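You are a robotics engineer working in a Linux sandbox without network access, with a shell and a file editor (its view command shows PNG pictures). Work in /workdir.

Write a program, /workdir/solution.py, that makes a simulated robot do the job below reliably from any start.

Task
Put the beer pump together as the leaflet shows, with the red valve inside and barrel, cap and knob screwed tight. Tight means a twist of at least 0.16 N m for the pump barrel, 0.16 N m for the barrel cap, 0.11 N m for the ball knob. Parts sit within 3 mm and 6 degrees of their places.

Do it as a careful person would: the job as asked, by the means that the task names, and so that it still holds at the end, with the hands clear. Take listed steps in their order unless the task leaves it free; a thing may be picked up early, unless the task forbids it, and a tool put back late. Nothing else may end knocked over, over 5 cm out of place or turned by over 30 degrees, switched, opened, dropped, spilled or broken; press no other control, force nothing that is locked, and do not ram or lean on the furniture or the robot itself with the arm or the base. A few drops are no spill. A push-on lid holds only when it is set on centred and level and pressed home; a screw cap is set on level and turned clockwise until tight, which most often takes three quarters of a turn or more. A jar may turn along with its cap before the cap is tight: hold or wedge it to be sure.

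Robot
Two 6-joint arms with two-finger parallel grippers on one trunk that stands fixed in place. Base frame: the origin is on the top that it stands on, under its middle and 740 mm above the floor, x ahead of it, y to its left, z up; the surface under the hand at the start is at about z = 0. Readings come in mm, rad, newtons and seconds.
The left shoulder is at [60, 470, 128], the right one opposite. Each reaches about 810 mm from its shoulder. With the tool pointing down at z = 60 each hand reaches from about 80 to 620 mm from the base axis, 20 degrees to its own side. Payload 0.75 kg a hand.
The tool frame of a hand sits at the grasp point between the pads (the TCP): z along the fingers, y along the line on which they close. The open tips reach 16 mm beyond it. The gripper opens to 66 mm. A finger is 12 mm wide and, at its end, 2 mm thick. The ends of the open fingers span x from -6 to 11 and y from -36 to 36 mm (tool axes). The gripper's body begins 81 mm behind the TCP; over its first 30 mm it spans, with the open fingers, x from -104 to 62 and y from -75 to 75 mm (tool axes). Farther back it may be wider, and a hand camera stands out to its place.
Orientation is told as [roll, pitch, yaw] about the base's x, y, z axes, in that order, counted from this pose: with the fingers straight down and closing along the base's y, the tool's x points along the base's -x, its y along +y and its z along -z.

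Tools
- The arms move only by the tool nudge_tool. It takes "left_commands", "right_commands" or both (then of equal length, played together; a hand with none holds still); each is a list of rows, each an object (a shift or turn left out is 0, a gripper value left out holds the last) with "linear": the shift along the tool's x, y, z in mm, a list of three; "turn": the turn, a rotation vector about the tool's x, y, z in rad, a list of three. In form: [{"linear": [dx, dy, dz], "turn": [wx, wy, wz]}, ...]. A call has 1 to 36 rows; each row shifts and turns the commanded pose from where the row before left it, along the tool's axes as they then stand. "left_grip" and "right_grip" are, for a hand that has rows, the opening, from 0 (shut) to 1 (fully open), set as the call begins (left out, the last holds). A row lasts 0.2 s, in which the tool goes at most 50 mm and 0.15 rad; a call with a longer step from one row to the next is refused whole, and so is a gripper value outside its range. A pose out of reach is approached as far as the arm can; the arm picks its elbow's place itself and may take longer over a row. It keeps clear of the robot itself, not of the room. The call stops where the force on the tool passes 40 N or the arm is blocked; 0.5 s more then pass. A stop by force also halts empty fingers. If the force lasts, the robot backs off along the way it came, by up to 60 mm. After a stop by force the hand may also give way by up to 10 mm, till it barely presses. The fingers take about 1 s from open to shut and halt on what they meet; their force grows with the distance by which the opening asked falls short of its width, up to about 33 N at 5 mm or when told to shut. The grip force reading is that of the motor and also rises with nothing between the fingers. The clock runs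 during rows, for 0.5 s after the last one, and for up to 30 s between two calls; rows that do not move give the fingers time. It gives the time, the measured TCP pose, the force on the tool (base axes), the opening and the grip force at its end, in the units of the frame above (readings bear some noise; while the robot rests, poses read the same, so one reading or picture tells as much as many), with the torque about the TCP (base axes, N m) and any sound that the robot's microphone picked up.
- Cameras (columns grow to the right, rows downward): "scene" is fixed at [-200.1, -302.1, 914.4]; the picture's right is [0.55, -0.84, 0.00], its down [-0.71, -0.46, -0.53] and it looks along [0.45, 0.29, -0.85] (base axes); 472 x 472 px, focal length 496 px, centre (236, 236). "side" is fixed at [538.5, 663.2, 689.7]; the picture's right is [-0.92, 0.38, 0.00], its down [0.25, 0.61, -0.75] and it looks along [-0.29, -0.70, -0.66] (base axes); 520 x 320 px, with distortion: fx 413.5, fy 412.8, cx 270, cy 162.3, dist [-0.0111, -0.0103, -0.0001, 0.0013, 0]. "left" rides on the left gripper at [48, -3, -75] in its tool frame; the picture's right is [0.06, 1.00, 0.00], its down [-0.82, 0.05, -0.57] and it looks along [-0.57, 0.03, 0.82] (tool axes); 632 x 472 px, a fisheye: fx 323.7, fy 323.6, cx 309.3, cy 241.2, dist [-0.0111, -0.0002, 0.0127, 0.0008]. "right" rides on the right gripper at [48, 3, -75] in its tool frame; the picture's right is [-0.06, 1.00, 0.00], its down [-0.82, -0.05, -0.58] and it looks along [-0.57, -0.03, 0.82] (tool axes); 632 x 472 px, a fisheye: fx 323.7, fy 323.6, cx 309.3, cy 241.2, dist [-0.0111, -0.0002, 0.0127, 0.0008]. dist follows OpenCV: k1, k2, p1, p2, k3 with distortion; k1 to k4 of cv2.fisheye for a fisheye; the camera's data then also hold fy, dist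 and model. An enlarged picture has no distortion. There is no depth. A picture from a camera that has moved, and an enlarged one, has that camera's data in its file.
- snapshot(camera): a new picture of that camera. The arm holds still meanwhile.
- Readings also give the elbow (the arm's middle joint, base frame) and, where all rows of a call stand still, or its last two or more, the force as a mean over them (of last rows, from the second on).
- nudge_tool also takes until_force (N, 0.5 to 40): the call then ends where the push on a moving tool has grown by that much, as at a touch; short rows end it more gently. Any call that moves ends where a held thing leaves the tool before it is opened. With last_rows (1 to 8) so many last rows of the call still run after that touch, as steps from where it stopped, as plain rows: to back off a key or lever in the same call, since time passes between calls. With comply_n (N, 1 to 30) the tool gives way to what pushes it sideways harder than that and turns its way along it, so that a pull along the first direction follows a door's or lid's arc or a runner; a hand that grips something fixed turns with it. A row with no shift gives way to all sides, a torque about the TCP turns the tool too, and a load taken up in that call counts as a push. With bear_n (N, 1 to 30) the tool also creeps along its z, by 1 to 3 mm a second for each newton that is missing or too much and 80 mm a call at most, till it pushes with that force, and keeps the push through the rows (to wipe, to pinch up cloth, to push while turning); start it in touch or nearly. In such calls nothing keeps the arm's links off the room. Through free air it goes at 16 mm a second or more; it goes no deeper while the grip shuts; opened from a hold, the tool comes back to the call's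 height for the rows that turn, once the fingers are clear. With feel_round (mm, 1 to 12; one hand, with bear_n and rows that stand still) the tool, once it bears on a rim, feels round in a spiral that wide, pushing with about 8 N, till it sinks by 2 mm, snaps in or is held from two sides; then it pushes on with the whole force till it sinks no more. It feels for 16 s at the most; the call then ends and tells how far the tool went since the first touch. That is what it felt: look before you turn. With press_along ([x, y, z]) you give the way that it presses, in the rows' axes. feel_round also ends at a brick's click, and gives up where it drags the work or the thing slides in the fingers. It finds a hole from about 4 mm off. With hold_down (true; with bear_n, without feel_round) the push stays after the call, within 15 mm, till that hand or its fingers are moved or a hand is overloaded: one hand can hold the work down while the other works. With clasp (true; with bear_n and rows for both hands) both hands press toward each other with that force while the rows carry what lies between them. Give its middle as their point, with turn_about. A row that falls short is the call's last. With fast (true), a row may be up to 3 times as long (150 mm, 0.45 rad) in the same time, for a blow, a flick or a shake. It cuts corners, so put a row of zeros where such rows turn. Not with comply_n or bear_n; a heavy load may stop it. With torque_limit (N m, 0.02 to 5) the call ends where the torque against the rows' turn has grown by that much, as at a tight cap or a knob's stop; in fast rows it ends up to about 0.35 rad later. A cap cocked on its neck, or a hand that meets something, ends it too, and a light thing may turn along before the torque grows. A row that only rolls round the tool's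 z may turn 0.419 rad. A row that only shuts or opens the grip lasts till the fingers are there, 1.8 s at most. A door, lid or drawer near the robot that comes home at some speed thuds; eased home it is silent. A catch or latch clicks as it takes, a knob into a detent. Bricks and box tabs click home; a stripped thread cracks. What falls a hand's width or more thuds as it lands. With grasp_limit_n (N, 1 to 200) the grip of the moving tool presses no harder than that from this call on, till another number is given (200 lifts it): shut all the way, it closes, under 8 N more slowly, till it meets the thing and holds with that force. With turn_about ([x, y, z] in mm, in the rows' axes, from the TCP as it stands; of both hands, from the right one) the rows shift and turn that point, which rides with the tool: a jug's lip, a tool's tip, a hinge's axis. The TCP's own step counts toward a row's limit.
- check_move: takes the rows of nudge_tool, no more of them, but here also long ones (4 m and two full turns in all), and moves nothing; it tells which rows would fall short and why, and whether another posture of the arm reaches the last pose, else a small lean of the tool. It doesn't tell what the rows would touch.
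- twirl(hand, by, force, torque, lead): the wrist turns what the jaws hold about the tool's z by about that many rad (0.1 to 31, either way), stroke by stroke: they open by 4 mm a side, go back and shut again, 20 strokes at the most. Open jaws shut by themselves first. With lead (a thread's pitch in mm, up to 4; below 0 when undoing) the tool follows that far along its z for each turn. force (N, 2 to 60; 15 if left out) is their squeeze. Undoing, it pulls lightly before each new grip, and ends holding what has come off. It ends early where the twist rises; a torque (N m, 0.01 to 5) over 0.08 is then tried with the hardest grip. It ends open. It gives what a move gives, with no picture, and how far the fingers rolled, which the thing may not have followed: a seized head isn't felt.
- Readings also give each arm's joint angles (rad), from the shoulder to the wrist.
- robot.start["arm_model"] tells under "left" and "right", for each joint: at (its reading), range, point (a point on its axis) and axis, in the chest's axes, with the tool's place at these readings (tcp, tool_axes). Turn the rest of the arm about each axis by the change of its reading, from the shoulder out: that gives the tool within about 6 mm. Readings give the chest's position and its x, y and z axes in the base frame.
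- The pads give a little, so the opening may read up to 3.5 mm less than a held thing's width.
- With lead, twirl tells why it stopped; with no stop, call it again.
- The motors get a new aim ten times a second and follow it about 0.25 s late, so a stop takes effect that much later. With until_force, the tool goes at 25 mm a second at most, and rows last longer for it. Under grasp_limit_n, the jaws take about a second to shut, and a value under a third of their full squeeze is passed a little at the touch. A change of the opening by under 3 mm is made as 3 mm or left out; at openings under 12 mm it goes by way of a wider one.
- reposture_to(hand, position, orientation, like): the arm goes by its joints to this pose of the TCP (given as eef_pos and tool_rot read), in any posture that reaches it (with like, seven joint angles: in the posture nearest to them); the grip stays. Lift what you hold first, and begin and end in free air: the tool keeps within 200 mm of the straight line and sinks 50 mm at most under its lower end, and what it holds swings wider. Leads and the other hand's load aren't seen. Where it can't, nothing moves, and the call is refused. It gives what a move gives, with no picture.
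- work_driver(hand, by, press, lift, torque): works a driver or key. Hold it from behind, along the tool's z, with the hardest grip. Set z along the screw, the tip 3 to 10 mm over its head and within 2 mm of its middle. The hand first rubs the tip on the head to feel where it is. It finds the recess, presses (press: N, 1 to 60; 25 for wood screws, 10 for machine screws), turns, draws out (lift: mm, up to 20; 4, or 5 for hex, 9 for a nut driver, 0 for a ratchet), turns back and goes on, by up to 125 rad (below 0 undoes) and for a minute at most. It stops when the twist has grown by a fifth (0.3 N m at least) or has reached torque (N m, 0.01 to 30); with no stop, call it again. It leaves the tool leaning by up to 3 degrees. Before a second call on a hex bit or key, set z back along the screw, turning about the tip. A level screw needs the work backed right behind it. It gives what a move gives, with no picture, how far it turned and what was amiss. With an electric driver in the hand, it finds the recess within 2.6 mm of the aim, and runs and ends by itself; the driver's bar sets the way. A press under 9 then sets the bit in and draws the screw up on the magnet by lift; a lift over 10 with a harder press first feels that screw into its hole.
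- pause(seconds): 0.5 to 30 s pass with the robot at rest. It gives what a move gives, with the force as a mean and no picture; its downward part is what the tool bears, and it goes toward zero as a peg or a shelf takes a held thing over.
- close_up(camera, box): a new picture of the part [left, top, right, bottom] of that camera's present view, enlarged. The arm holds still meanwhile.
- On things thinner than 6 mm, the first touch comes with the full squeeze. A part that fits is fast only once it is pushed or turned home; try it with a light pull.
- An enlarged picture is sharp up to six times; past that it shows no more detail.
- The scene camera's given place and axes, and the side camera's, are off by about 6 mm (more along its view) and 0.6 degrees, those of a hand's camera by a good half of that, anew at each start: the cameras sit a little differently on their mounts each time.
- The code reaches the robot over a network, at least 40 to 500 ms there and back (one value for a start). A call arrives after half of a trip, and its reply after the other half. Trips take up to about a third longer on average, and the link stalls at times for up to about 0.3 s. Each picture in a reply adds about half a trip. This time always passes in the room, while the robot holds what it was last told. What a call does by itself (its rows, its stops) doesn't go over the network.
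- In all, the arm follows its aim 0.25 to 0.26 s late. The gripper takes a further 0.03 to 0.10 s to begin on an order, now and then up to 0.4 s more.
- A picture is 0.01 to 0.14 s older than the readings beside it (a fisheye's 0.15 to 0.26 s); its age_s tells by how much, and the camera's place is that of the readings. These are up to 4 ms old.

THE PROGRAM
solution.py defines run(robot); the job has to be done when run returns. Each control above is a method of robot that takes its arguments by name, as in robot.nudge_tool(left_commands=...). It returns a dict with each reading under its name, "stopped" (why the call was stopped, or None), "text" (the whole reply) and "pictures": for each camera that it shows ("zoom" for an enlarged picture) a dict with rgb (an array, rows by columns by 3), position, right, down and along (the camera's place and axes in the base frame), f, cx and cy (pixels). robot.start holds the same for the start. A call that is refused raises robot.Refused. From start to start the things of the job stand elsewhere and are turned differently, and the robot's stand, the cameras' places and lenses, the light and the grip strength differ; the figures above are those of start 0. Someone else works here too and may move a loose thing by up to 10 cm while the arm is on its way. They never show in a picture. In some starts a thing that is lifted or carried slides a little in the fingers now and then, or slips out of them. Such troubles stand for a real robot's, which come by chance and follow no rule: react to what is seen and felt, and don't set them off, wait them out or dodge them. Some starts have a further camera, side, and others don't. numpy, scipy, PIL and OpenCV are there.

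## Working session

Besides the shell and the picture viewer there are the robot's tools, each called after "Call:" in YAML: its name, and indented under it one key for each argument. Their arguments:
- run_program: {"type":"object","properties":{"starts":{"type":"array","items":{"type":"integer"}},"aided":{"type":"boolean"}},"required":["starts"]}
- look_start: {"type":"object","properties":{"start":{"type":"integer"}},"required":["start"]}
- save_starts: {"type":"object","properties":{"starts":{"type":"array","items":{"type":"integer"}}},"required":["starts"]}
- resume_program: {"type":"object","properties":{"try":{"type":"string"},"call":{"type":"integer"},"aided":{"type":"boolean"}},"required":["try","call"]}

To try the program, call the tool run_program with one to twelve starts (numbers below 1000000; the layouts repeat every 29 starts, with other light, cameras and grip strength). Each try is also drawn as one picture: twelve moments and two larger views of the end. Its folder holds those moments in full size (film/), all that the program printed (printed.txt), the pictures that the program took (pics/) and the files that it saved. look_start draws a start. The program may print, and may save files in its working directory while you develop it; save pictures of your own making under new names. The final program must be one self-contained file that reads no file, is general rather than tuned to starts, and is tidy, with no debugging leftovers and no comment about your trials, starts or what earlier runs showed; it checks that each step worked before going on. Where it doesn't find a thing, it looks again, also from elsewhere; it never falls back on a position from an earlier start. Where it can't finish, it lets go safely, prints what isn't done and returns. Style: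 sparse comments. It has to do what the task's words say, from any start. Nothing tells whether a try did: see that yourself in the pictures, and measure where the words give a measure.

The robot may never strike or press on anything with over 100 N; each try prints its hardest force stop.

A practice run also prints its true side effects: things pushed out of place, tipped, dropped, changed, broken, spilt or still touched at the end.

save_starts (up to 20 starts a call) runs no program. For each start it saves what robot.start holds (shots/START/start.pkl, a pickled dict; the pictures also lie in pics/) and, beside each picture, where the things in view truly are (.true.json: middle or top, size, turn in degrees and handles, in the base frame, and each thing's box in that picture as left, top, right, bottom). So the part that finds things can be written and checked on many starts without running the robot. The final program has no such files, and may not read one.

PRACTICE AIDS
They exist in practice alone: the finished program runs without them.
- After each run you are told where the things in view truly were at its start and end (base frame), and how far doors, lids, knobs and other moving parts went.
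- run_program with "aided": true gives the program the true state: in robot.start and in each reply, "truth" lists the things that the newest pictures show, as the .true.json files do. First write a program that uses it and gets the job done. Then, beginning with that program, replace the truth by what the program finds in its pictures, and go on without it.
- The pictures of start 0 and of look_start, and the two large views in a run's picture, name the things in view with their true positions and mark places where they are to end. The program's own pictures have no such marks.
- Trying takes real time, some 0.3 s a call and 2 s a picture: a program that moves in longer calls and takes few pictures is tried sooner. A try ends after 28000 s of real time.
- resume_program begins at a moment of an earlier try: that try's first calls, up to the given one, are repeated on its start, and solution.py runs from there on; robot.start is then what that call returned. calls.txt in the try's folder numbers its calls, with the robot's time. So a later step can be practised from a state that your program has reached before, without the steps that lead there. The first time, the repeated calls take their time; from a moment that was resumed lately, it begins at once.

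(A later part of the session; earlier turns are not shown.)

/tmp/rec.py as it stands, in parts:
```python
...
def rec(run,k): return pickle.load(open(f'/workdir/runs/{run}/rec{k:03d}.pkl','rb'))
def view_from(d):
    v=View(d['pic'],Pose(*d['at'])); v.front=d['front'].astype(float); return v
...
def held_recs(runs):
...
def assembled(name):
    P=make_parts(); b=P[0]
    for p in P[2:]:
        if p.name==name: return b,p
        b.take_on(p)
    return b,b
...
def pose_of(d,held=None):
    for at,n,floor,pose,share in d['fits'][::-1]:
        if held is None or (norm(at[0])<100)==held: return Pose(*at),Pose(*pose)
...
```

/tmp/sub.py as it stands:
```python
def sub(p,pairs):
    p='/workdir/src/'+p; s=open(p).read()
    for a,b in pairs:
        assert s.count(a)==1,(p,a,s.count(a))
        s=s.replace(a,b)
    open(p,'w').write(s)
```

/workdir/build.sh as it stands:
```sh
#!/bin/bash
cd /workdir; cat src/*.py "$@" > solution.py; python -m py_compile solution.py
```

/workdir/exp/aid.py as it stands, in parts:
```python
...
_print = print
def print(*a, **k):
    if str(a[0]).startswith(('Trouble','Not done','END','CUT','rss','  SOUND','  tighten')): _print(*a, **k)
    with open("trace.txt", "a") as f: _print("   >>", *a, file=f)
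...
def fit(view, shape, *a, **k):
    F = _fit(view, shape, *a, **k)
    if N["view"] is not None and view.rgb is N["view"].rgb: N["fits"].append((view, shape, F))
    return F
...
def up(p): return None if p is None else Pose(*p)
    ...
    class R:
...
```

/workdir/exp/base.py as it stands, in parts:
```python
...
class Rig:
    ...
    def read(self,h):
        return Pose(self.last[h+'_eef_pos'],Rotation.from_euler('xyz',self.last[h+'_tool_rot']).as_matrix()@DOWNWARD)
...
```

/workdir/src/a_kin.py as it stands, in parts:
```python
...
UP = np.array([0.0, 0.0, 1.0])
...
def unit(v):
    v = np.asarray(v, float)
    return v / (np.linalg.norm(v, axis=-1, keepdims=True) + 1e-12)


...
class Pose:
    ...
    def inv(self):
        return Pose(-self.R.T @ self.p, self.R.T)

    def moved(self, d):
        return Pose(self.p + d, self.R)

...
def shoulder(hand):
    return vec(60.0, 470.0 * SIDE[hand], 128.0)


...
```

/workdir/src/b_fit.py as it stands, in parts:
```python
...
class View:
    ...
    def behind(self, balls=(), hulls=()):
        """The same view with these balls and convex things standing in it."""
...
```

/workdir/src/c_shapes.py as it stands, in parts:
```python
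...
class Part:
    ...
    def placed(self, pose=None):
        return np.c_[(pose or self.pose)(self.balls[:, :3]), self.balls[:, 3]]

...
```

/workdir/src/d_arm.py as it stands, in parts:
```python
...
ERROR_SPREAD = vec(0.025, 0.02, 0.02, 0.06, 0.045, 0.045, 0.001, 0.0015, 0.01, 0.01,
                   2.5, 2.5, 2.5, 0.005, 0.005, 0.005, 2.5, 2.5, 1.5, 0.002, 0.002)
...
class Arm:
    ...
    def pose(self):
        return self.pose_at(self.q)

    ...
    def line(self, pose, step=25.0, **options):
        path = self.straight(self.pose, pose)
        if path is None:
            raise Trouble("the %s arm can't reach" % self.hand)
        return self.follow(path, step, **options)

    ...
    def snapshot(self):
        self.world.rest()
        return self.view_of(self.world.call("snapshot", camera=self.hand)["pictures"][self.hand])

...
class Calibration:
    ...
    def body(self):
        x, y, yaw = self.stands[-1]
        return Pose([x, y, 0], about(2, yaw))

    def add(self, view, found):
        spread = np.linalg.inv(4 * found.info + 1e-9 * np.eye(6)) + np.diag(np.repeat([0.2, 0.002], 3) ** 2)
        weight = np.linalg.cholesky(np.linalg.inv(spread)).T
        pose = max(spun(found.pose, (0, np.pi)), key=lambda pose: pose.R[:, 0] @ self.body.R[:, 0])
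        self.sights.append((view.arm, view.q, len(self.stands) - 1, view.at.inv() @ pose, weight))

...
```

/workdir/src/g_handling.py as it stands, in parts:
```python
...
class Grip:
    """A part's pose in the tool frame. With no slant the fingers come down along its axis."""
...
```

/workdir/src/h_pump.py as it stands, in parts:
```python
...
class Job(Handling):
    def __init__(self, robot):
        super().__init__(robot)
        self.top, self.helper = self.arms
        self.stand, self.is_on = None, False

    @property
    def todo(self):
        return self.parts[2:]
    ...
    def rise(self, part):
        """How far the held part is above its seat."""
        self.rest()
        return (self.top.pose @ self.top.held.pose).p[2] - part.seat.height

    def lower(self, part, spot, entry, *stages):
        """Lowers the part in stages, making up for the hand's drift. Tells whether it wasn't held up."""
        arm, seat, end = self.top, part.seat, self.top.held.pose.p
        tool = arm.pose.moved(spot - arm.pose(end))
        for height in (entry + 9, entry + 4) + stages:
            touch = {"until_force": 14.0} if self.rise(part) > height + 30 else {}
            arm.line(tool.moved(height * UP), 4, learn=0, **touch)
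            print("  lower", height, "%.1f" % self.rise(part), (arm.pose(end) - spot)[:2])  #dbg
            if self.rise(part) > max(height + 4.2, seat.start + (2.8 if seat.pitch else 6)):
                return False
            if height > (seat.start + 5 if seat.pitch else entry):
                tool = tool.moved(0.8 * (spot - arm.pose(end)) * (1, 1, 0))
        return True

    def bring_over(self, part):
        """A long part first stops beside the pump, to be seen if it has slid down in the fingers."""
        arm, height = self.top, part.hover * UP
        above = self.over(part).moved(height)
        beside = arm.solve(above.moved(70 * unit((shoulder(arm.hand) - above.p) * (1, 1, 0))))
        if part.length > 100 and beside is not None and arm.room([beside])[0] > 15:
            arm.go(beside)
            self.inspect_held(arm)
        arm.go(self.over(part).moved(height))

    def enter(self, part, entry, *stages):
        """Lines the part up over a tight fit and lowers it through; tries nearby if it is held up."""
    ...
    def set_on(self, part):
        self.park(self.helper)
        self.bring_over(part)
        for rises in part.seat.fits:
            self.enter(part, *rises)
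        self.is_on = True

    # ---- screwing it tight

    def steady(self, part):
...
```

```bash
cd /workdir && cat > /tmp/zb.py <<'E'
exec(open('/tmp/rec.py').read())
runs=sorted(os.path.basename(d) for d in glob.glob('/workdir/runs/039_*'))+['046_start28','046_start17','046_start23']
for run in runs:
    seen=set(); out=[]
    for _,pic,name,lu,txt in held_recs([run]):
        if not lu or name in seen: continue
        seen.add(name)
        d=rec(run,pic); v=view_from(d); body,part=assembled(name)
        at,hp=pose_of(d,True); _,bp=pose_of(d,False)
        tool=v.at@at.inv()
        v2=v.behind(part.placed(tool@hp))
        F=fit(v2,body.shape,bp,(4,4,8,0.002,0.002,0.05),2)
        sd=np.sqrt(np.linalg.inv(F.info+np.diag(1/np.square((4,4,8,0.002,0.002,0.05))))[2,2])
        out.append('%s %.1f(%.1f) hz %.1f'%(name.split()[1][:3],F.pose.p[2],sd,hp.p[2]-Grip(part,part.holds[0]).pose.p[2]))
    print(run,d['hand'][0],'mountz %.1f'%(d['errors'][12]),' | '.join(out),flush=True)
E
python /tmp/zb.py
```

```text
039_start15 l mountz 4.8 val -0.0(0.5) hz -0.5 | bar 0.3(1.3) hz -4.4 | plu 0.8(2.3) hz -1.4 | cap 1.1(1.2) hz -0.1 | kno 0.8(0.6) hz -1.7
039_start17 l mountz -2.6 val 0.2(0.6) hz 0.4 | bar 0.1(1.3) hz -2.1 | plu 2.0(2.1) hz 3.8 | cap 0.9(1.2) hz -0.2 | kno 0.5(0.7) hz 13.9
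039_start19 l mountz -0.8 val -0.4(0.5) hz -2.4 | bar 0.1(1.3) hz -1.1 | plu 1.5(2.2) hz -2.0 | cap 1.5(1.3) hz -0.6 | kno 1.0(0.6) hz -2.9
039_start21 l mountz -2.2 val 0.4(0.6) hz -1.1 | bar 0.3(1.2) hz -3.7 | plu 1.3(1.9) hz 0.5 | cap 1.1(1.2) hz -1.4 | kno 0.8(0.6) hz -0.8
039_start22 l mountz -4.9 val -0.3(0.6) hz -2.1 | bar -0.3(1.3) hz 4.1 | plu 2.0(2.2) hz 2.7 | cap 0.8(1.3) hz -1.3 | kno 0.7(0.7) hz -2.2
039_start23 l mountz -6.9 val -0.0(0.4) hz -1.5 | bar 0.1(1.2) hz -2.3 | plu 0.4(1.9) hz 3.2 | cap 0.6(1.2) hz -1.2 | kno 0.4(0.7) hz 0.2
039_start24 l mountz -4.5 val 0.0(0.4) hz -2.1 | bar -0.4(1.3) hz -3.6 | plu 1.3(1.8) hz -0.2 | cap 1.0(1.1) hz -1.2 | kno 0.9(0.6) hz -2.6
039_start25 l mountz -2.7 val -0.6(0.5) hz -1.7 | bar -0.2(1.3) hz -0.4 | plu 1.8(2.4) hz -1.0 | cap 1.1(1.2) hz 1.7 | kno 1.0(0.6) hz -1.5
039_start26 l mountz -0.4 val -0.1(0.5) hz -1.3 | bar -0.2(1.3) hz -2.6 | plu 0.9(2.1) hz 0.1 | cap 1.1(1.2) hz -1.0 | kno 0.9(0.7) hz -1.0
039_start27 l mountz 1.6 val 0.3(0.5) hz -2.1 | bar 0.7(1.3) hz -1.0 | plu 1.4(1.8) hz 4.2 | cap 1.2(1.2) hz -1.8 | kno 1.4(0.6) hz -1.0
039_start28 r mountz -8.0 val 0.6(0.4) hz -2.3 | bar 0.3(1.1) hz -6.4 | plu 1.4(2.5) hz -1.9 | cap 1.9(1.1) hz -3.8 | kno 0.4(0.6) hz -2.5
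046_start28 r mountz -8.8 val 0.6(0.4) hz -2.6 | bar 0.1(1.1) hz -4.9
046_start17 l mountz -2.4 val 0.2(0.6) hz -0.1 | bar 0.1(1.3) hz -0.9 | plu 2.0(2.0) hz 2.7 | cap 1.5(1.2) hz 0.0 | kno 1.1(0.7) hz -1.1
046_start23 l mountz -7.2 val 0.1(0.4) hz -1.0 | bar 0.1(1.2) hz 3.1 | plu 0.7(1.9) hz 2.7 | cap 1.4(1.2) hz 0.8 | kno 1.4(0.7) hz 6.2
```

```bash
cd /workdir && for d in runs/032_* runs/033_* runs/03[01]_* runs/02[0-9]_*; do [ -f $d/trace.txt ] && echo $(basename $d) $(grep '>> stand' $d/trace.txt | awk '{print $3}') V $(awk '/== ck valve call/,/== ck barrel call/' $d/trace.txt | grep 'lower -2' | awk '{print $4}') B $(grep 'lower 2.5' $d/trace.txt | awk '{print $4}' | head -4) P $(awk '/== ck plunger call/,/== ck cap call/' $d/trace.txt | grep 'lower -2' | awk '{print $4}') C $(grep 'lower 2 ' $d/trace.txt | awk '{print $4}') K $(grep 'lower 4 ' $d/trace.txt | awk '{print $4}') ; done | grep 'left\|right'; sed -n 1,95p src/b_fit.py
```

```text
032_start1 left V 1.4 B 7.2 P 1.3 C 7.0 K 8.8
032_start10 right V 4.1 B 9.3 P 0.3 C 7.6 K 8.4
032_start11 left V 0.9 B 6.8 P 1.3 C 6.4 K 8.5
032_start12 left V 1.1 B 6.8 P -1.3 C 10.4 7.3 K 8.3
032_start18 left V 3.0 B 8.4 P 0.7 C 8.4 K 9.0
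032_start2 left V 4.1 B 7.4 P 1.7 C 10.9 10.7 K
032_start3 left V 1.8 B 7.4 P -0.2 C 7.5 K 9.6
032_start4 left V 3.0 B 7.1 P 1.7 C 7.7 K 9.9
032_start5 left left V B P C K
032_start7 right V 3.0 B 9.0 P -1.1 C 7.7 K
032_start8 left V 2.8 B 7.4 P -1.9 C 8.9 K 9.4
033_start13 left V 0.1 B 6.1 P -0.1 C 6.3 K 8.3
033_start14 left V 1.2 B 7.5 P 0.5 C 6.7 K 7.8
031_start0 left V B 7.0 P C K


# ---------------------------------------------------------------- pictures

class View:
    """A picture with its lens; `at` is the camera's pose in the frame that things are fitted in."""

    def __init__(self, pic, at=None):
        self.rgb = pic["rgb"]
        self.h, self.w = self.rgb.shape[:2]
        self.f = float(pic["f"])
        self.scale = vec(self.f, pic.get("fy", self.f))
        self.centre = vec(pic["cx"], pic["cy"]) - 0.5
        self.model, self.dist = pic.get("model"), pic.get("dist")
        self.told = Pose(pic["position"], rot(rotvec(np.c_[pic["right"], pic["down"], pic["along"]])))
        self.at = at or self.told
        # For every fourth pixel, how far off the nearest thing is that stands in the way.
        self.front = np.full((self.h // 4 + 2, self.w // 4 + 2), np.inf)

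    def project(self, X):
        x = (np.asarray(X, float) - self.at.p) @ self.at.R
        if self.model != "fisheye":
            return x[..., :2] / np.maximum(x[..., 2:], 1.0) * self.scale + self.centre
        r = np.hypot(x[..., 0], x[..., 1]) + 1e-9
        t = np.minimum(np.arctan2(r, x[..., 2]), 1.6)
        return x[..., :2] * (t * self.bulge(t) / r)[..., None] * self.scale + self.centre

    def bulge(self, t):
        s, k = t * t, self.dist
        return 1 + s * (k[0] + s * (k[1] + s * (k[2] + s * k[3])))

    def ray(self, px):
        u = (np.asarray(px, float) - self.centre) / self.scale
        if self.model != "fisheye":
            return unit(np.concatenate([u, np.ones_like(u[..., :1])], -1)) @ self.at.R.T
        d = t = np.linalg.norm(u, axis=-1, keepdims=True) + 1e-9
        for _ in range(5):
            t = d / self.bulge(t)
        return np.concatenate([u * np.sin(t) / d, np.cos(t)], -1) @ self.at.R.T

    def on_level(self, px, z):
        d = self.ray(px)
        return self.at.p + d * (z - self.at.p[2]) / np.minimum(d[..., 2:], -1e-3)

    def behind(self, balls=(), hulls=()):
        """The same view with these balls and convex things standing in it."""
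        rays = self.ray(4.0 * np.moveaxis(np.indices(self.front.shape)[::-1], 0, -1))
        front = np.where(rays @ self.at.z > 0.5, self.front, 0.0)
        for ball in balls:
            to = ball[:3] - self.at.p
            along = rays @ to
            gap = ball[3] ** 2 - to @ to + along ** 2
            hit = (gap > 0) & (along > 0)
            front[hit] = np.minimum(front[hit], along[hit] - np.sqrt(gap[hit]))
        for corners in hulls:
            front = np.minimum(front, entry(ConvexHull(corners).equations, self.at.p, rays))
        out = copy.copy(self)
        out.front = front
        return out

    def shows(self, px, distance=1e4):
        ok = (px[..., 0] >= 3) & (px[..., 0] < self.w - 4) & (px[..., 1] >= 3) & (px[..., 1] < self.h - 4)
        i = np.where(ok[..., None], np.round(px / 4), 0).astype(int)
        return ok & (self.front[i[..., 1], i[..., 0]] > distance)

    def sees(self, X):
        return self.shows(self.project(X), np.linalg.norm(X - self.at.p, axis=-1))

    @cached_property
    def smooth(self):
        return cv2.GaussianBlur(self.rgb.astype(np.float32), (0, 0), 0.9)

    @cached_property
    def tones(self):
        """Per pixel: darkness, redness against greenness, and paleness."""
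        r, g, b = np.moveaxis(self.smooth, 2, 0)
        grey = (r + g + b) / 3
        return np.dstack([-grey, (r - g) * 1.5, (b - 0.6 * r) * 1.8]) / (float(np.percentile(grey, 80)) + 10)


def entry(faces, eye, rays):
    """How far along each ray a convex solid begins; infinite where the ray misses it."""
    slope = rays @ faces[:, :3].T + 1e-12
    t = -(eye @ faces[:, :3].T + faces[:, 3]) / slope
    enter, leave = np.where(slope < 0, t, -np.inf).max(-1), np.where(slope > 0, t, np.inf).min(-1)
    return np.where((enter < leave) & (leave > 0), enter, np.inf)


def sample(img, px):
    px = np.asarray(px, np.float32)
    flat = px.reshape(-1, 2)
    flat = np.concatenate([flat, np.zeros((500 - len(flat) % 500, 2), np.float32)]).reshape(-1, 500, 2)
    out = cv2.remap(img, flat, None, cv2.INTER_LINEAR, borderMode=cv2.BORDER_REPLICATE)
    return out.reshape((-1,) + img.shape[2:])[:px.size // 2].reshape(px.shape[:-1] + img.shape[2:])
```

```bash
cd /workdir && cat > exp/e24.py <<'E'
def run(robot):
    for cam in ("scene", "right"):
        r = robot.snapshot(camera=cam); T = r.get("truth") or []
        T = T["things"] if isinstance(T, dict) else T
        for t in T:
            if t["name"] in ("pump barrel", "beer pump body", "check valve"): _print(t)
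E
./build.sh exp/aid.py exp/e24.py; cat > /tmp/z2.py <<'E'
exec(open('/tmp/rec.py').read())
d=rec('046_start28',50); v=view_from(d); body,part=assembled('pump barrel')
at,hp=pose_of(d,True); _,bp=pose_of(d,False); tool=v.at@at.inv(); w=tool@hp
print('barrel end',w.p,'mid',w.at(65),'z',w.z,'body',bp.p,'cam',v.at.p, 'tool x',tool.R[:,0]); print(d['errors']/ERROR_SPREAD)
E
python /tmp/z2.py
```

```text
barrel end [ 227.85 -144.99  109.44] mid [ 227.83 -144.72  174.44] z [-0.  0.  1.] body [ 230.64 -141.32    0.03] cam [ 271.35 -117.28  295.59] tool x [ 0.8  0.6 -0. ]
[ 0.08 -0.04  0.61 -0.12 -0.55 -0.23 -0.12 -0.73  0.03  0.32  2.39  0.7  -3.5  -0.09  1.53 -0.08 -0.08  0.59  1.46 -0.98  0.73]
```

Call:
resume_program:
  try: "046_start28"
  call: 232
  aided: true

```text
start 28: the program ran to its end; ended at 573 s after 2 calls; force stops 0; side effects: kp barrel is still touched; picture: runs/047_start28/film.png
truly, at the start (base frame, mm): check valve middle [250.0, 342.0, 12.0], turned 70.0 degrees; pump plunger middle [295.0, 252.0, 88.0], turned 23.0 degrees; pump barrel middle [263.0, 61.0, 21.0], turned 172.0 degrees; barrel cap middle [310.0, -384.0, 12.0], turned 36.0 degrees; ball knob middle [436.0, -263.0, 17.0], turned 135.0 degrees; leaflet middle [528.0, 23.0, 133.0], turned -83.0 degrees; drying block middle [215.0, 195.0, 9.0], turned -90.0 degrees; beer pump body middle [193.0, -50.0, 42.0], turned -90.0 degrees
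truly, at the end (base frame, mm): check valve middle [228.0, -142.0, 83.0], turned 19.0 degrees; pump plunger middle [295.0, 252.0, 88.0], turned 23.0 degrees; pump barrel middle [225.0, -146.0, 173.0], turned -129.0 degrees; barrel cap middle [310.0, -384.0, 12.0], turned 36.0 degrees; ball knob middle [436.0, -263.0, 17.0], turned 135.0 degrees; beer pump body middle [212.0, -136.0, 42.0], turned -113.0 degrees; drying block middle [215.0, 195.0, 9.0], turned -90.0 degrees; leaflet middle [528.0, 23.0, 133.0], turned -83.0 degrees
{'name': 'check valve', 'centre': [228.0, -142.0, 83.0], 'size': [21.0, 21.0, 23.0], 'yaw': 19.0, 'tilt': 0, 'foot_top_z': [71.0, 94.0]}
{'name': 'pump barrel', 'centre': [225.0, -146.0, 173.0], 'size': [44.0, 44.0, 130.0], 'yaw': -129.0, 'tilt': 0, 'foot_top_z': [108.0, 238.0]}
{'name': 'beer pump body', 'centre': [212.0, -136.0, 42.0], 'size': [136.0, 102.0, 84.0], 'yaw': -113.0, 'tilt': 0, 'foot_top_z': [0.0, 84.0]}
{'name': 'check valve', 'centre': [228.0, -142.0, 83.0], 'size': [21.0, 21.0, 23.0], 'yaw': 19.0, 'tilt': 0, 'foot_top_z': [71.0, 94.0]}
{'name': 'pump barrel', 'centre': [225.0, -146.0, 173.0], 'size': [44.0, 44.0, 130.0], 'yaw': -129.0, 'tilt': 0, 'foot_top_z': [108.0, 238.0]}
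{'name': 'beer pump body', 'centre': [212.0, -136.0, 42.0], 'size': [136.0, 102.0, 84.0], 'yaw': -113.0, 'tilt': 0, 'foot_top_z': [0.0, 84.0]}
```

```bash
cd /workdir && grep -h 'lower 6.5' runs/03[239]_*/trace.txt | awk '$4>8.6{print $4}' | tr '\n' ' '; echo; python - <<'E'
import sys; sys.path.insert(0,'/tmp')
from sub import sub
s=open('/workdir/src/h_pump.py').read()
a=s.index('    def lower(self, part, spot, entry'); b=s.index('    def bring_over')
s=s[:a]+'''    def lower(self, part, spot, entry, *stages):
        """Lowers the part in stages, making up for the drift along the arm. Tells whether it wasn't held up."""
        arm, seat, end = self.top, part.seat, self.top.held.pose.p
        out = unit((spot - shoulder(arm.hand)) * (1, 1, 0))
        tool = arm.pose.moved((spot - arm.pose(end)) * UP)
        for height in (entry + 9, entry + 4) + stages:
            touch = {"until_force": 14.0} if self.rise(part) > height + 30 else {}
            arm.line(tool.moved(height * UP), 4, learn=0, **touch)
            print("  lower", height, "%.1f" % self.rise(part), "r %.1f t %.1f" % (out @ (arm.pose(end) - spot), np.cross(UP, out) @ (arm.pose(end) - spot)))  #dbg
            if self.rise(part) > max(height + 4.2, seat.start + (self.overread + 2.2 if seat.pitch else 6)):
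                return False
            if height > (seat.start + 5 if seat.pitch else entry):
                tool = tool.moved(0.7 * out * (out @ (spot - arm.pose(end))))
        return True

'''+s[b:]
open('/workdir/src/h_pump.py','w').write(s)
sub('h_pump.py',[
('''        self.stand, self.is_on = None, False
''','''        self.stand, self.is_on = None, False
        # How much too high a part's rise may read; each thread that a part comes to rest on tells it anew.
        self.overread = 2.3
'''),
('''            self.enter(part, *rises)
        self.is_on = True
''','''            self.enter(part, *rises)
        self.is_on = True
        if part.seat.pitch:
            self.overread = max(self.rise(part) - part.seat.start, 0)
'''),
])
E
./build.sh exp/aid.py
```

```text
13.7 9.4 10.5 10.6 10.7 9.0 
```

Call:
run_program:
  starts: [31,34,35,36,39,57,29,30,67,45,49,28]

```text
start 31: the program ran to its end; ended at 1480 s after 791 calls; force stops 0; side effects: none; picture: runs/048_start31/film.png
truly, at the start (base frame, mm): check valve middle [349.0, 303.0, 12.0], turned 172.0 degrees; pump plunger middle [192.0, 117.0, 88.0], turned -103.0 degrees; pump barrel middle [414.0, -311.0, 21.0], turned -166.0 degrees; barrel cap middle [227.0, -182.0, 12.0], turned 122.0 degrees; ball knob middle [268.0, -254.0, 17.0], turned 82.0 degrees; leaflet middle [507.0, 62.0, 133.0], turned -97.0 degrees; beer pump body middle [243.0, 0.0, 42.0], turned -90.0 degrees; drying block middle [265.0, 245.0, 9.0], turned -90.0 degrees; folded tea towel middle [610.0, -490.0, 8.0], turned -78.0 degrees
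truly, at the end (base frame, mm): check valve middle [50.0, 182.0, 83.0], turned 65.0 degrees; pump plunger middle [50.0, 181.0, 182.0], turned 104.0 degrees; pump barrel middle [50.0, 181.0, 137.0], turned 41.0 degrees; barrel cap middle [50.0, 181.0, 202.0], turned -115.0 degrees; ball knob middle [50.0, 181.0, 282.0], turned 107.0 degrees; drying block middle [265.0, 245.0, 9.0], turned -90.0 degrees; beer pump body middle [33.0, 183.0, 42.0], turned -96.0 degrees
  STOP 74 stopped in row 6 (left hand): the held thing left the tool; the commanded pose is now the 
Trouble: the pump body slipped out of the fingers.
  tighten 7.0 [0.37 0.4 ] Fz 6.4 grip 32.4 w 36.2
  tighten 7.0 [0.32 0.33 0.36 0.37 0.36 0.28 0.37 0.47] Fz 6.9 grip 32.8 w 45.6
  tighten 33 [0.21 0.19 0.24 0.25 0.22 0.15 0.27 0.25 0.28 0.22 0.2  0.28 0.28 0.2  0.25 0.25] Fz 33.8 grip 32.9 w 23.2
  STOP 778 stopped in row 3 (left hand): the held thing left the tool; the commanded pose is now the 
END calls 791 pics 71 cpu 287
rss 185

start 34: the program ran to its end; ended at 1495 s after 714 calls; force stops 0; side effects: none; picture: runs/048_start34/film.png
truly, at the start (base frame, mm): check valve middle [339.0, -17.0, 12.0], turned -106.0 degrees; pump plunger middle [150.0, 289.0, 88.0], turned 157.0 degrees; pump barrel middle [399.0, -155.0, 21.0], turned -31.0 degrees; barrel cap middle [171.0, -183.0, 12.0], turned 108.0 degrees; ball knob middle [301.0, -305.0, 17.0], turned 29.0 degrees; beer pump body middle [243.0, 0.0, 42.0], turned -90.0 degrees; drying block middle [265.0, 245.0, 9.0], turned -90.0 degrees; leaflet middle [589.0, -28.0, 133.0], turned -88.0 degrees; folded tea towel middle [610.0, -490.0, 8.0], turned -78.0 degrees
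truly, at the end (base frame, mm): check valve middle [130.0, 145.0, 83.0], turned -134.0 degrees; pump plunger middle [130.0, 145.0, 182.0], turned -75.0 degrees; pump barrel middle [130.0, 145.0, 137.0], turned -107.0 degrees; barrel cap middle [130.0, 145.0, 202.0], turned -64.0 degrees; ball knob middle [130.0, 145.0, 282.0], turned -68.0 degrees; drying block middle [265.0, 245.0, 9.0], turned -90.0 degrees; beer pump body middle [113.0, 140.0, 42.0], turned -72.0 degrees
  tighten 7.0 [0.35 0.34 0.35 0.35 0.39] Fz 6.9 grip 30.0 w 36.8
  tighten 7.0 [0.16 0.29 0.34 0.34 0.4 ] Fz 4.7 grip 29.8 w 46.7
  tighten 33 [0.1  0.11 0.19 0.2  0.17 0.16 0.24 0.2  0.15 0.18 0.17 0.19 0.18 0.19 0.19 0.2 ] Fz 26.8 grip 29.0 w 28.5
END calls 714 pics 70 cpu 226
rss 186

start 35: the program ran to its end; ended at 1493 s after 724 calls; force stops 0; side effects: none; picture: runs/048_start35/film.png
truly, at the start (base frame, mm): check valve middle [143.0, 113.0, 12.0], turned 65.0 degrees; pump plunger middle [332.0, 173.0, 88.0], turned 43.0 degrees; pump barrel middle [251.0, -179.0, 21.0], turned -173.0 degrees; barrel cap middle [540.0, -162.0, 12.0], turned -96.0 degrees; ball knob middle [183.0, 36.0, 17.0], turned 156.0 degrees; beer pump body middle [293.0, 50.0, 42.0], turned -90.0 degrees; drying block middle [315.0, 295.0, 9.0], turned -90.0 degrees; leaflet middle [603.0, 122.0, 133.0], turned -104.0 degrees
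truly, at the end (base frame, mm): check valve middle [180.0, 223.0, 83.0], turned 53.0 degrees; pump plunger middle [180.0, 222.0, 182.0], turned 111.0 degrees; pump barrel middle [179.0, 222.0, 137.0], turned 108.0 degrees; barrel cap middle [179.0, 222.0, 202.0], turned 102.0 degrees; ball knob middle [180.0, 222.0, 282.0], turned 109.0 degrees; beer pump body middle [163.0, 219.0, 42.0], turned -77.0 degrees; drying block middle [315.0, 295.0, 9.0], turned -90.0 degrees
  tighten 7.0 [0.39] Fz 6.7 grip 27.0 w 36.2
  tighten 7.0 [0.19 0.34 0.34 0.37 0.37 0.37 0.38] Fz 6.1 grip 27.7 w 45.8
  tighten 33 [0.11 0.14 0.12 0.15 0.19 0.14 0.17 0.15 0.13 0.15 0.16 0.12 0.1  0.12 0.1  0.15] Fz 32.5 grip 27.3 w 28.4
  tighten 35 [0.08 0.18 0.12 0.12 0.15 0.1  0.13 0.14 0.11 0.16 0.13 0.17 0.2  0.2  0.16 0.17] Fz 31.8 grip 28.3 w 28.4
END calls 724 pics 60 cpu 203
rss 184

start 36: the program ran to its end; ended at 1444 s after 765 calls; force stops 0; side effects: none; picture: runs/048_start36/film.png
truly, at the start (base frame, mm): check valve middle [131.0, 96.0, 12.0], turned -131.0 degrees; pump plunger middle [147.0, 271.0, 88.0], turned -85.0 degrees; pump barrel middle [368.0, -300.0, 21.0], turned -141.0 degrees; barrel cap middle [93.0, 3.0, 12.0], turned -43.0 degrees; ball knob middle [123.0, -145.0, 17.0], turned 174.0 degrees; beer pump body middle [243.0, 0.0, 42.0], turned -90.0 degrees; drying block middle [265.0, 245.0, 9.0], turned -90.0 degrees; leaflet middle [595.0, 42.0, 133.0], turned -93.0 degrees
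truly, at the end (base frame, mm): check valve middle [241.0, -132.0, 83.0], turned 145.0 degrees; pump plunger middle [241.0, -132.0, 182.0], turned 80.0 degrees; pump barrel middle [241.0, -133.0, 137.0], turned 55.0 degrees; barrel cap middle [241.0, -133.0, 202.0], turned 127.0 degrees; ball knob middle [241.0, -132.0, 282.0], turned -137.0 degrees; drying block middle [265.0, 245.0, 9.0], turned -90.0 degrees; beer pump body middle [231.0, -119.0, 42.0], turned -142.0 degrees
  tighten 7.0 [0.36 0.51] Fz 7.0 grip 25.1 w 36.8
  tighten 7.0 [0.34 0.32 0.31 0.39] Fz 8.4 grip 24.2 w 46.2
  tighten 33 [0.13 0.16 0.13 0.14 0.18 0.16 0.11 0.18 0.12 0.14 0.26 0.17 0.09 0.19 0.23 0.17] Fz 25.8 grip 22.5 w 25.2
  tighten 35 [0.26 0.17 0.16 0.17 0.19 0.22 0.22 0.18 0.24 0.2  0.24 0.22 0.2  0.26 0.19 0.23] Fz 26.8 grip 22.0 w 24.9
  STOP 752 stopped in row 3 (right hand): the held thing left the tool; the commanded pose is now the
END calls 765 pics 70 cpu 241
rss 183

start 39: the program ran to its end; ended at 1563 s after 734 calls; force stops 0; side effects: none; picture: runs/048_start39/film.png
truly, at the start (base frame, mm): check valve middle [245.0, 153.0, 12.0], turned 32.0 degrees; pump plunger middle [484.0, 230.0, 88.0], turned 122.0 degrees; pump barrel middle [130.0, 55.0, 21.0], turned 55.0 degrees; barrel cap middle [455.0, -146.0, 12.0], turned -26.0 degrees; ball knob middle [426.0, -39.0, 17.0], turned 96.0 degrees; drying block middle [440.0, 216.0, 9.0], turned -90.0 degrees; beer pump body middle [293.0, 50.0, 42.0], turned -90.0 degrees; leaflet middle [619.0, -81.0, 133.0], turned -88.0 degrees
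truly, at the end (base frame, mm): check valve middle [227.0, -141.0, 83.0], turned 3.0 degrees; pump plunger middle [227.0, -141.0, 182.0], turned -94.0 degrees; pump barrel middle [227.0, -141.0, 137.0], turned -81.0 degrees; barrel cap middle [227.0, -141.0, 202.0], turned 134.0 degrees; ball knob middle [226.0, -141.0, 282.0], turned 7.0 degrees; beer pump body middle [211.0, -135.0, 42.0], turned -113.0 degrees; drying block middle [439.0, 216.0, 9.0], turned -89.0 degrees
  tighten 7.0 [0.26 0.45] Fz 4.0 grip 23.5 w 36.4
  tighten 7.0 [0.31 0.31 0.3  0.35 0.39] Fz 5.0 grip 23.7 w 46.8
  tighten 33 [0.2  0.23 0.21 0.26 0.2  0.18 0.18 0.18 0.17 0.11 0.18 0.14 0.25 0.23 0.18 0.22] Fz 32.5 grip 23.1 w 25.7
  STOP 721 stopped in row 3 (right hand): the held thing left the tool; the commanded pose is now the
END calls 734 pics 67 cpu 247
rss 188

start 57: the program ran to its end; ended at 1922 s after 873 calls; force stops 0; side effects: none; picture: runs/048_start57/film.png
truly, at the start (base frame, mm): check valve middle [250.0, 342.0, 12.0], turned 70.0 degrees; pump plunger middle [295.0, 252.0, 88.0], turned 23.0 degrees; pump barrel middle [263.0, 61.0, 21.0], turned 172.0 degrees; barrel cap middle [310.0, -384.0, 12.0], turned 36.0 degrees; ball knob middle [436.0, -263.0, 17.0], turned 135.0 degrees; beer pump body middle [193.0, -50.0, 42.0], turned -90.0 degrees; leaflet middle [528.0, 23.0, 133.0], turned -83.0 degrees; drying block middle [215.0, 195.0, 9.0], turned -90.0 degrees
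truly, at the end (base frame, mm): check valve middle [224.0, -132.0, 83.0], turned -55.0 degrees; pump plunger middle [224.0, -132.0, 182.0], turned -64.0 degrees; pump barrel middle [224.0, -132.0, 137.0], turned -161.0 degrees; barrel cap middle [224.0, -132.0, 202.0], turned -142.0 degrees; ball knob middle [224.0, -132.0, 282.0], turned 117.0 degrees; drying block middle [215.0, 195.0, 9.0], turned -90.0 degrees; beer pump body middle [216.0, -117.0, 42.0], turned -151.0 degrees
  tighten 7.0 [0.41] Fz 7.6 grip 29.6 w 36.0
  tighten 7.0 [0.08 0.31 0.33 0.35 0.35 0.36 0.35 0.35 0.42] Fz 8.1 grip 29.9 w 45.5
  tighten 33 [0.18 0.21 0.19 0.25 0.17 0.2  0.15 0.18 0.29 0.25 0.25 0.22 0.23 0.26 0.2  0.25] Fz 31.8 grip 28.3 w 25.5
  STOP 860 stopped in row 3 (right hand): the held thing left the tool; the commanded pose is now the
END calls 873 pics 69 cpu 239
rss 183

start 29: the program ran to its end; ended at 1601 s after 769 calls; force stops 0; side effects: none; picture: runs/048_start29/film.png
truly, at the start (base frame, mm): check valve middle [416.0, 99.0, 12.0], turned 15.0 degrees; pump plunger middle [447.0, 149.0, 88.0], turned 139.0 degrees; pump barrel middle [433.0, -95.0, 21.0], turned -46.0 degrees; barrel cap middle [92.0, -149.0, 12.0], turned -48.0 degrees; ball knob middle [155.0, 29.0, 17.0], turned -99.0 degrees; beer pump body middle [293.0, 50.0, 42.0], turned -90.0 degrees; drying block middle [315.0, 295.0, 9.0], turned -90.0 degrees; leaflet middle [634.0, 70.0, 133.0], turned -94.0 degrees
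truly, at the end (base frame, mm): check valve middle [216.0, 138.0, 83.0], turned -25.0 degrees; pump plunger middle [215.0, 138.0, 182.0], turned -104.0 degrees; pump barrel middle [215.0, 138.0, 137.0], turned 62.0 degrees; barrel cap middle [215.0, 138.0, 202.0], turned 122.0 degrees; ball knob middle [216.0, 138.0, 282.0], turned 123.0 degrees; drying block middle [315.0, 295.0, 9.0], turned -90.0 degrees; beer pump body middle [199.0, 133.0, 42.0], turned -75.0 degrees
  tighten 7.0 [0.33 0.35 0.32 0.37 0.36 0.33 0.39] Fz 9.0 grip 25.9 w 37.6
  tighten 7.0 [0.13 0.33 0.35 0.34 0.37 0.35 0.35 0.37 0.56] Fz 7.4 grip 26.2 w 46.9
  tighten 33 [0.18 0.18 0.18 0.2  0.17 0.18 0.19 0.18 0.22 0.25 0.27 0.23 0.22 0.21 0.2  0.22] Fz 33.9 grip 25.5 w 24.1
  STOP 756 stopped in row 3 (left hand): the held thing left the tool; the commanded pose is now the 
END calls 769 pics 69 cpu 251
rss 185

start 30: the program ran to its end; ended at 1374 s after 697 calls; force stops 0; side effects: none; picture: runs/048_start30/film.png
truly, at the start (base frame, mm): check valve middle [444.0, 344.0, 12.0], turned -128.0 degrees; pump plunger middle [395.0, 124.0, 88.0], turned -75.0 degrees; pump barrel middle [326.0, -335.0, 21.0], turned 41.0 degrees; barrel cap middle [293.0, -168.0, 12.0], turned -126.0 degrees; ball knob middle [458.0, -177.0, 17.0], turned -21.0 degrees; beer pump body middle [243.0, 0.0, 42.0], turned -90.0 degrees; leaflet middle [582.0, 102.0, 133.0], turned -93.0 degrees; drying block middle [265.0, 245.0, 9.0], turned -90.0 degrees
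truly, at the end (base frame, mm): check valve middle [173.0, 83.0, 83.0], turned 163.0 degrees; pump plunger middle [173.0, 83.0, 182.0], turned -179.0 degrees; pump barrel middle [173.0, 83.0, 137.0], turned 150.0 degrees; barrel cap middle [173.0, 83.0, 202.0], turned -82.0 degrees; ball knob middle [173.0, 83.0, 282.0], turned -33.0 degrees; drying block middle [265.0, 245.0, 9.0], turned -90.0 degrees; beer pump body middle [158.0, 75.0, 42.0], turned -63.0 degrees
  tighten 7.0 [0.34 0.33 0.35 0.37 0.37 0.35 0.34 0.36 0.42] Fz 4.2 grip 29.8 w 36.2
  tighten 7.0 [0.15 0.34 0.19 0.32 0.32 0.39] Fz 6.7 grip 27.6 w 46.0
  tighten 33 [0.18 0.22 0.22 0.21 0.19 0.24 0.23 0.21 0.24 0.25 0.19 0.24 0.22 0.29 0.23 0.26] Fz 32.9 grip 28.1 w 26.0
  STOP 684 stopped in row 3 (left hand): the held thing left the tool; the commanded pose is now the 
END calls 697 pics 63 cpu 190
rss 186

start 67: the program ran to its end; ended at 1644 s after 769 calls; force stops 0; side effects: none; picture: runs/048_start67/film.png
truly, at the start (base frame, mm): check valve middle [197.0, 130.0, 12.0], turned 164.0 degrees; pump plunger middle [117.0, 245.0, 88.0], turned 144.0 degrees; pump barrel middle [424.0, 15.0, 21.0], turned 41.0 degrees; barrel cap middle [433.0, -184.0, 12.0], turned -168.0 degrees; ball knob middle [243.0, -78.0, 17.0], turned -174.0 degrees; beer pump body middle [293.0, 50.0, 42.0], turned -90.0 degrees; drying block middle [315.0, 295.0, 9.0], turned -90.0 degrees; leaflet middle [637.0, 151.0, 133.0], turned -89.0 degrees
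truly, at the end (base frame, mm): check valve middle [284.0, 107.0, 83.0], turned 121.0 degrees; pump plunger middle [285.0, 107.0, 182.0], turned 119.0 degrees; pump barrel middle [284.0, 107.0, 137.0], turned -128.0 degrees; barrel cap middle [284.0, 107.0, 202.0], turned 11.0 degrees; ball knob middle [285.0, 107.0, 282.0], turned -129.0 degrees; drying block middle [315.0, 295.0, 9.0], turned -90.0 degrees; beer pump body middle [268.0, 111.0, 42.0], turned -106.0 degrees
  tighten 7.0 [0.38 0.34 0.4 ] Fz 8.4 grip 32.6 w 36.0
  tighten 7.0 [0.17 0.38 0.36 0.37 0.38] Fz 9.8 grip 33.1 w 45.5
  tighten 33 [0.27 0.2  0.25 0.26 0.26 0.28 0.29 0.3  0.31 0.3  0.25 0.28 0.27 0.37] Fz 28.4 grip 33.1 w 24.1
  STOP 756 stopped in row 3 (left hand): the held thing left the tool; the commanded pose is now the 
END calls 769 pics 63 cpu 213
rss 185

start 45: the program ran to its end; ended at 1421 s after 741 calls; force stops 0; side effects: none; picture: runs/048_start45/film.png
truly, at the start (base frame, mm): check valve middle [203.0, 20.0, 12.0], turned -2.0 degrees; pump plunger middle [99.0, 250.0, 88.0], turned 108.0 degrees; pump barrel middle [159.0, -111.0, 21.0], turned 54.0 degrees; barrel cap middle [316.0, -243.0, 12.0], turned 61.0 degrees; ball knob middle [321.0, -120.0, 17.0], turned 50.0 degrees; beer pump body middle [293.0, 50.0, 42.0], turned -90.0 degrees; drying block middle [315.0, 295.0, 9.0], turned -90.0 degrees; leaflet middle [629.0, 59.0, 133.0], turned -93.0 degrees; folded tea towel middle [660.0, -440.0, 8.0], turned -78.0 degrees
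truly, at the end (base frame, mm): check valve middle [209.0, 137.0, 83.0], turned -16.0 degrees; pump plunger middle [210.0, 137.0, 182.0], turned 69.0 degrees; pump barrel middle [210.0, 136.0, 137.0], turned 28.0 degrees; barrel cap middle [210.0, 136.0, 202.0], turned 145.0 degrees; ball knob middle [210.0, 137.0, 282.0], turned 35.0 degrees; drying block middle [315.0, 295.0, 9.0], turned -90.0 degrees; beer pump body middle [193.0, 131.0, 42.0], turned -70.0 degrees
  tighten 7.0 [0.17 0.3  0.33 0.39] Fz 3.9 grip 30.1 w 36.1
  tighten 7.0 [0.28 0.35 0.34 0.38] Fz 7.1 grip 30.3 w 45.6
  tighten 33 [0.2  0.16 0.21 0.21 0.23 0.21 0.21 0.22 0.22 0.27 0.19 0.24 0.24 0.28 0.21 0.24] Fz 30.1 grip 29.3 w 33.6
END calls 741 pics 70 cpu 241
rss 185

start 49: the program ran to its end; ended at 1401 s after 757 calls; force stops 0; side effects: none; picture: runs/048_start49/film.png
truly, at the start (base frame, mm): check valve middle [162.0, 109.0, 12.0], turned -134.0 degrees; pump plunger middle [400.0, 372.0, 88.0], turned -135.0 degrees; pump barrel middle [312.0, -189.0, 21.0], turned 73.0 degrees; barrel cap middle [391.0, -59.0, 12.0], turned -118.0 degrees; ball knob middle [298.0, -291.0, 17.0], turned -89.0 degrees; beer pump body middle [293.0, 50.0, 42.0], turned -90.0 degrees; drying block middle [315.0, 295.0, 9.0], turned -90.0 degrees; leaflet middle [605.0, 39.0, 133.0], turned -108.0 degrees
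truly, at the end (base frame, mm): check valve middle [180.0, -132.0, 83.0], turned -171.0 degrees; pump plunger middle [181.0, -131.0, 182.0], turned 2.0 degrees; pump barrel middle [181.0, -132.0, 137.0], turned 14.0 degrees; barrel cap middle [181.0, -132.0, 202.0], turned -43.0 degrees; ball knob middle [181.0, -131.0, 282.0], turned -177.0 degrees; beer pump body middle [167.0, -123.0, 42.0], turned -123.0 degrees; drying block middle [315.0, 295.0, 9.0], turned -90.0 degrees
  tighten 7.0 [0.09 0.35 0.39] Fz 6.4 grip 32.9 w 36.2
  tighten 7.0 [0.12 0.31 0.39] Fz 7.5 grip 32.8 w 45.8
  tighten 33 [0.14 0.18 0.18 0.18 0.19 0.15 0.21 0.17 0.21 0.15 0.16 0.16 0.15 0.17 0.22 0.17] Fz 31.9 grip 27.8 w 22.8
  tighten 35 [0.22 0.16 0.2  0.16 0.2  0.17 0.16 0.1  0.17 0.17 0.22 0.19 0.24 0.31 0.26 0.25] Fz 31.6 grip 31.1 w 21.8
  STOP 744 stopped in row 3 (right hand): the held thing left the tool; the commanded pose is now the
END calls 757 pics 65 cpu 222
rss 184

start 28: the program ran to its end; ended at 1580 s after 781 calls; force stops 0; side effects: none; picture: runs/048_start28/film.png
truly, at the start (base frame, mm): check valve middle [250.0, 342.0, 12.0], turned 70.0 degrees; pump plunger middle [295.0, 252.0, 88.0], turned 23.0 degrees; pump barrel middle [263.0, 61.0, 21.0], turned 172.0 degrees; barrel cap middle [310.0, -384.0, 12.0], turned 36.0 degrees; ball knob middle [436.0, -263.0, 17.0], turned 135.0 degrees; leaflet middle [528.0, 23.0, 133.0], turned -83.0 degrees; drying block middle [215.0, 195.0, 9.0], turned -90.0 degrees; beer pump body middle [193.0, -50.0, 42.0], turned -90.0 degrees
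truly, at the end (base frame, mm): check valve middle [222.0, -141.0, 83.0], turned -27.0 degrees; pump plunger middle [222.0, -140.0, 182.0], turned -102.0 degrees; pump barrel middle [223.0, -141.0, 137.0], turned 77.0 degrees; barrel cap middle [223.0, -141.0, 202.0], turned -76.0 degrees; ball knob middle [222.0, -140.0, 282.0], turned 117.0 degrees; drying block middle [215.0, 195.0, 9.0], turned -90.0 degrees; beer pump body middle [208.0, -132.0, 42.0], turned -120.0 degrees
  tighten 7.0 [0.15 0.38 0.35 0.33 0.35 0.35 0.4 ] Fz 4.1 grip 31.4 w 36.3
  tighten 7.0 [0.29 0.37 0.36 0.38] Fz 4.9 grip 31.4 w 45.4
  tighten 33 [0.14 0.18 0.13 0.15 0.2  0.24 0.16 0.16 0.2  0.19 0.2  0.16 0.25 0.24 0.22 0.2 ] Fz 23.6 grip 31.2 w 28.1
END calls 781 pics 69 cpu 268
rss 183
```

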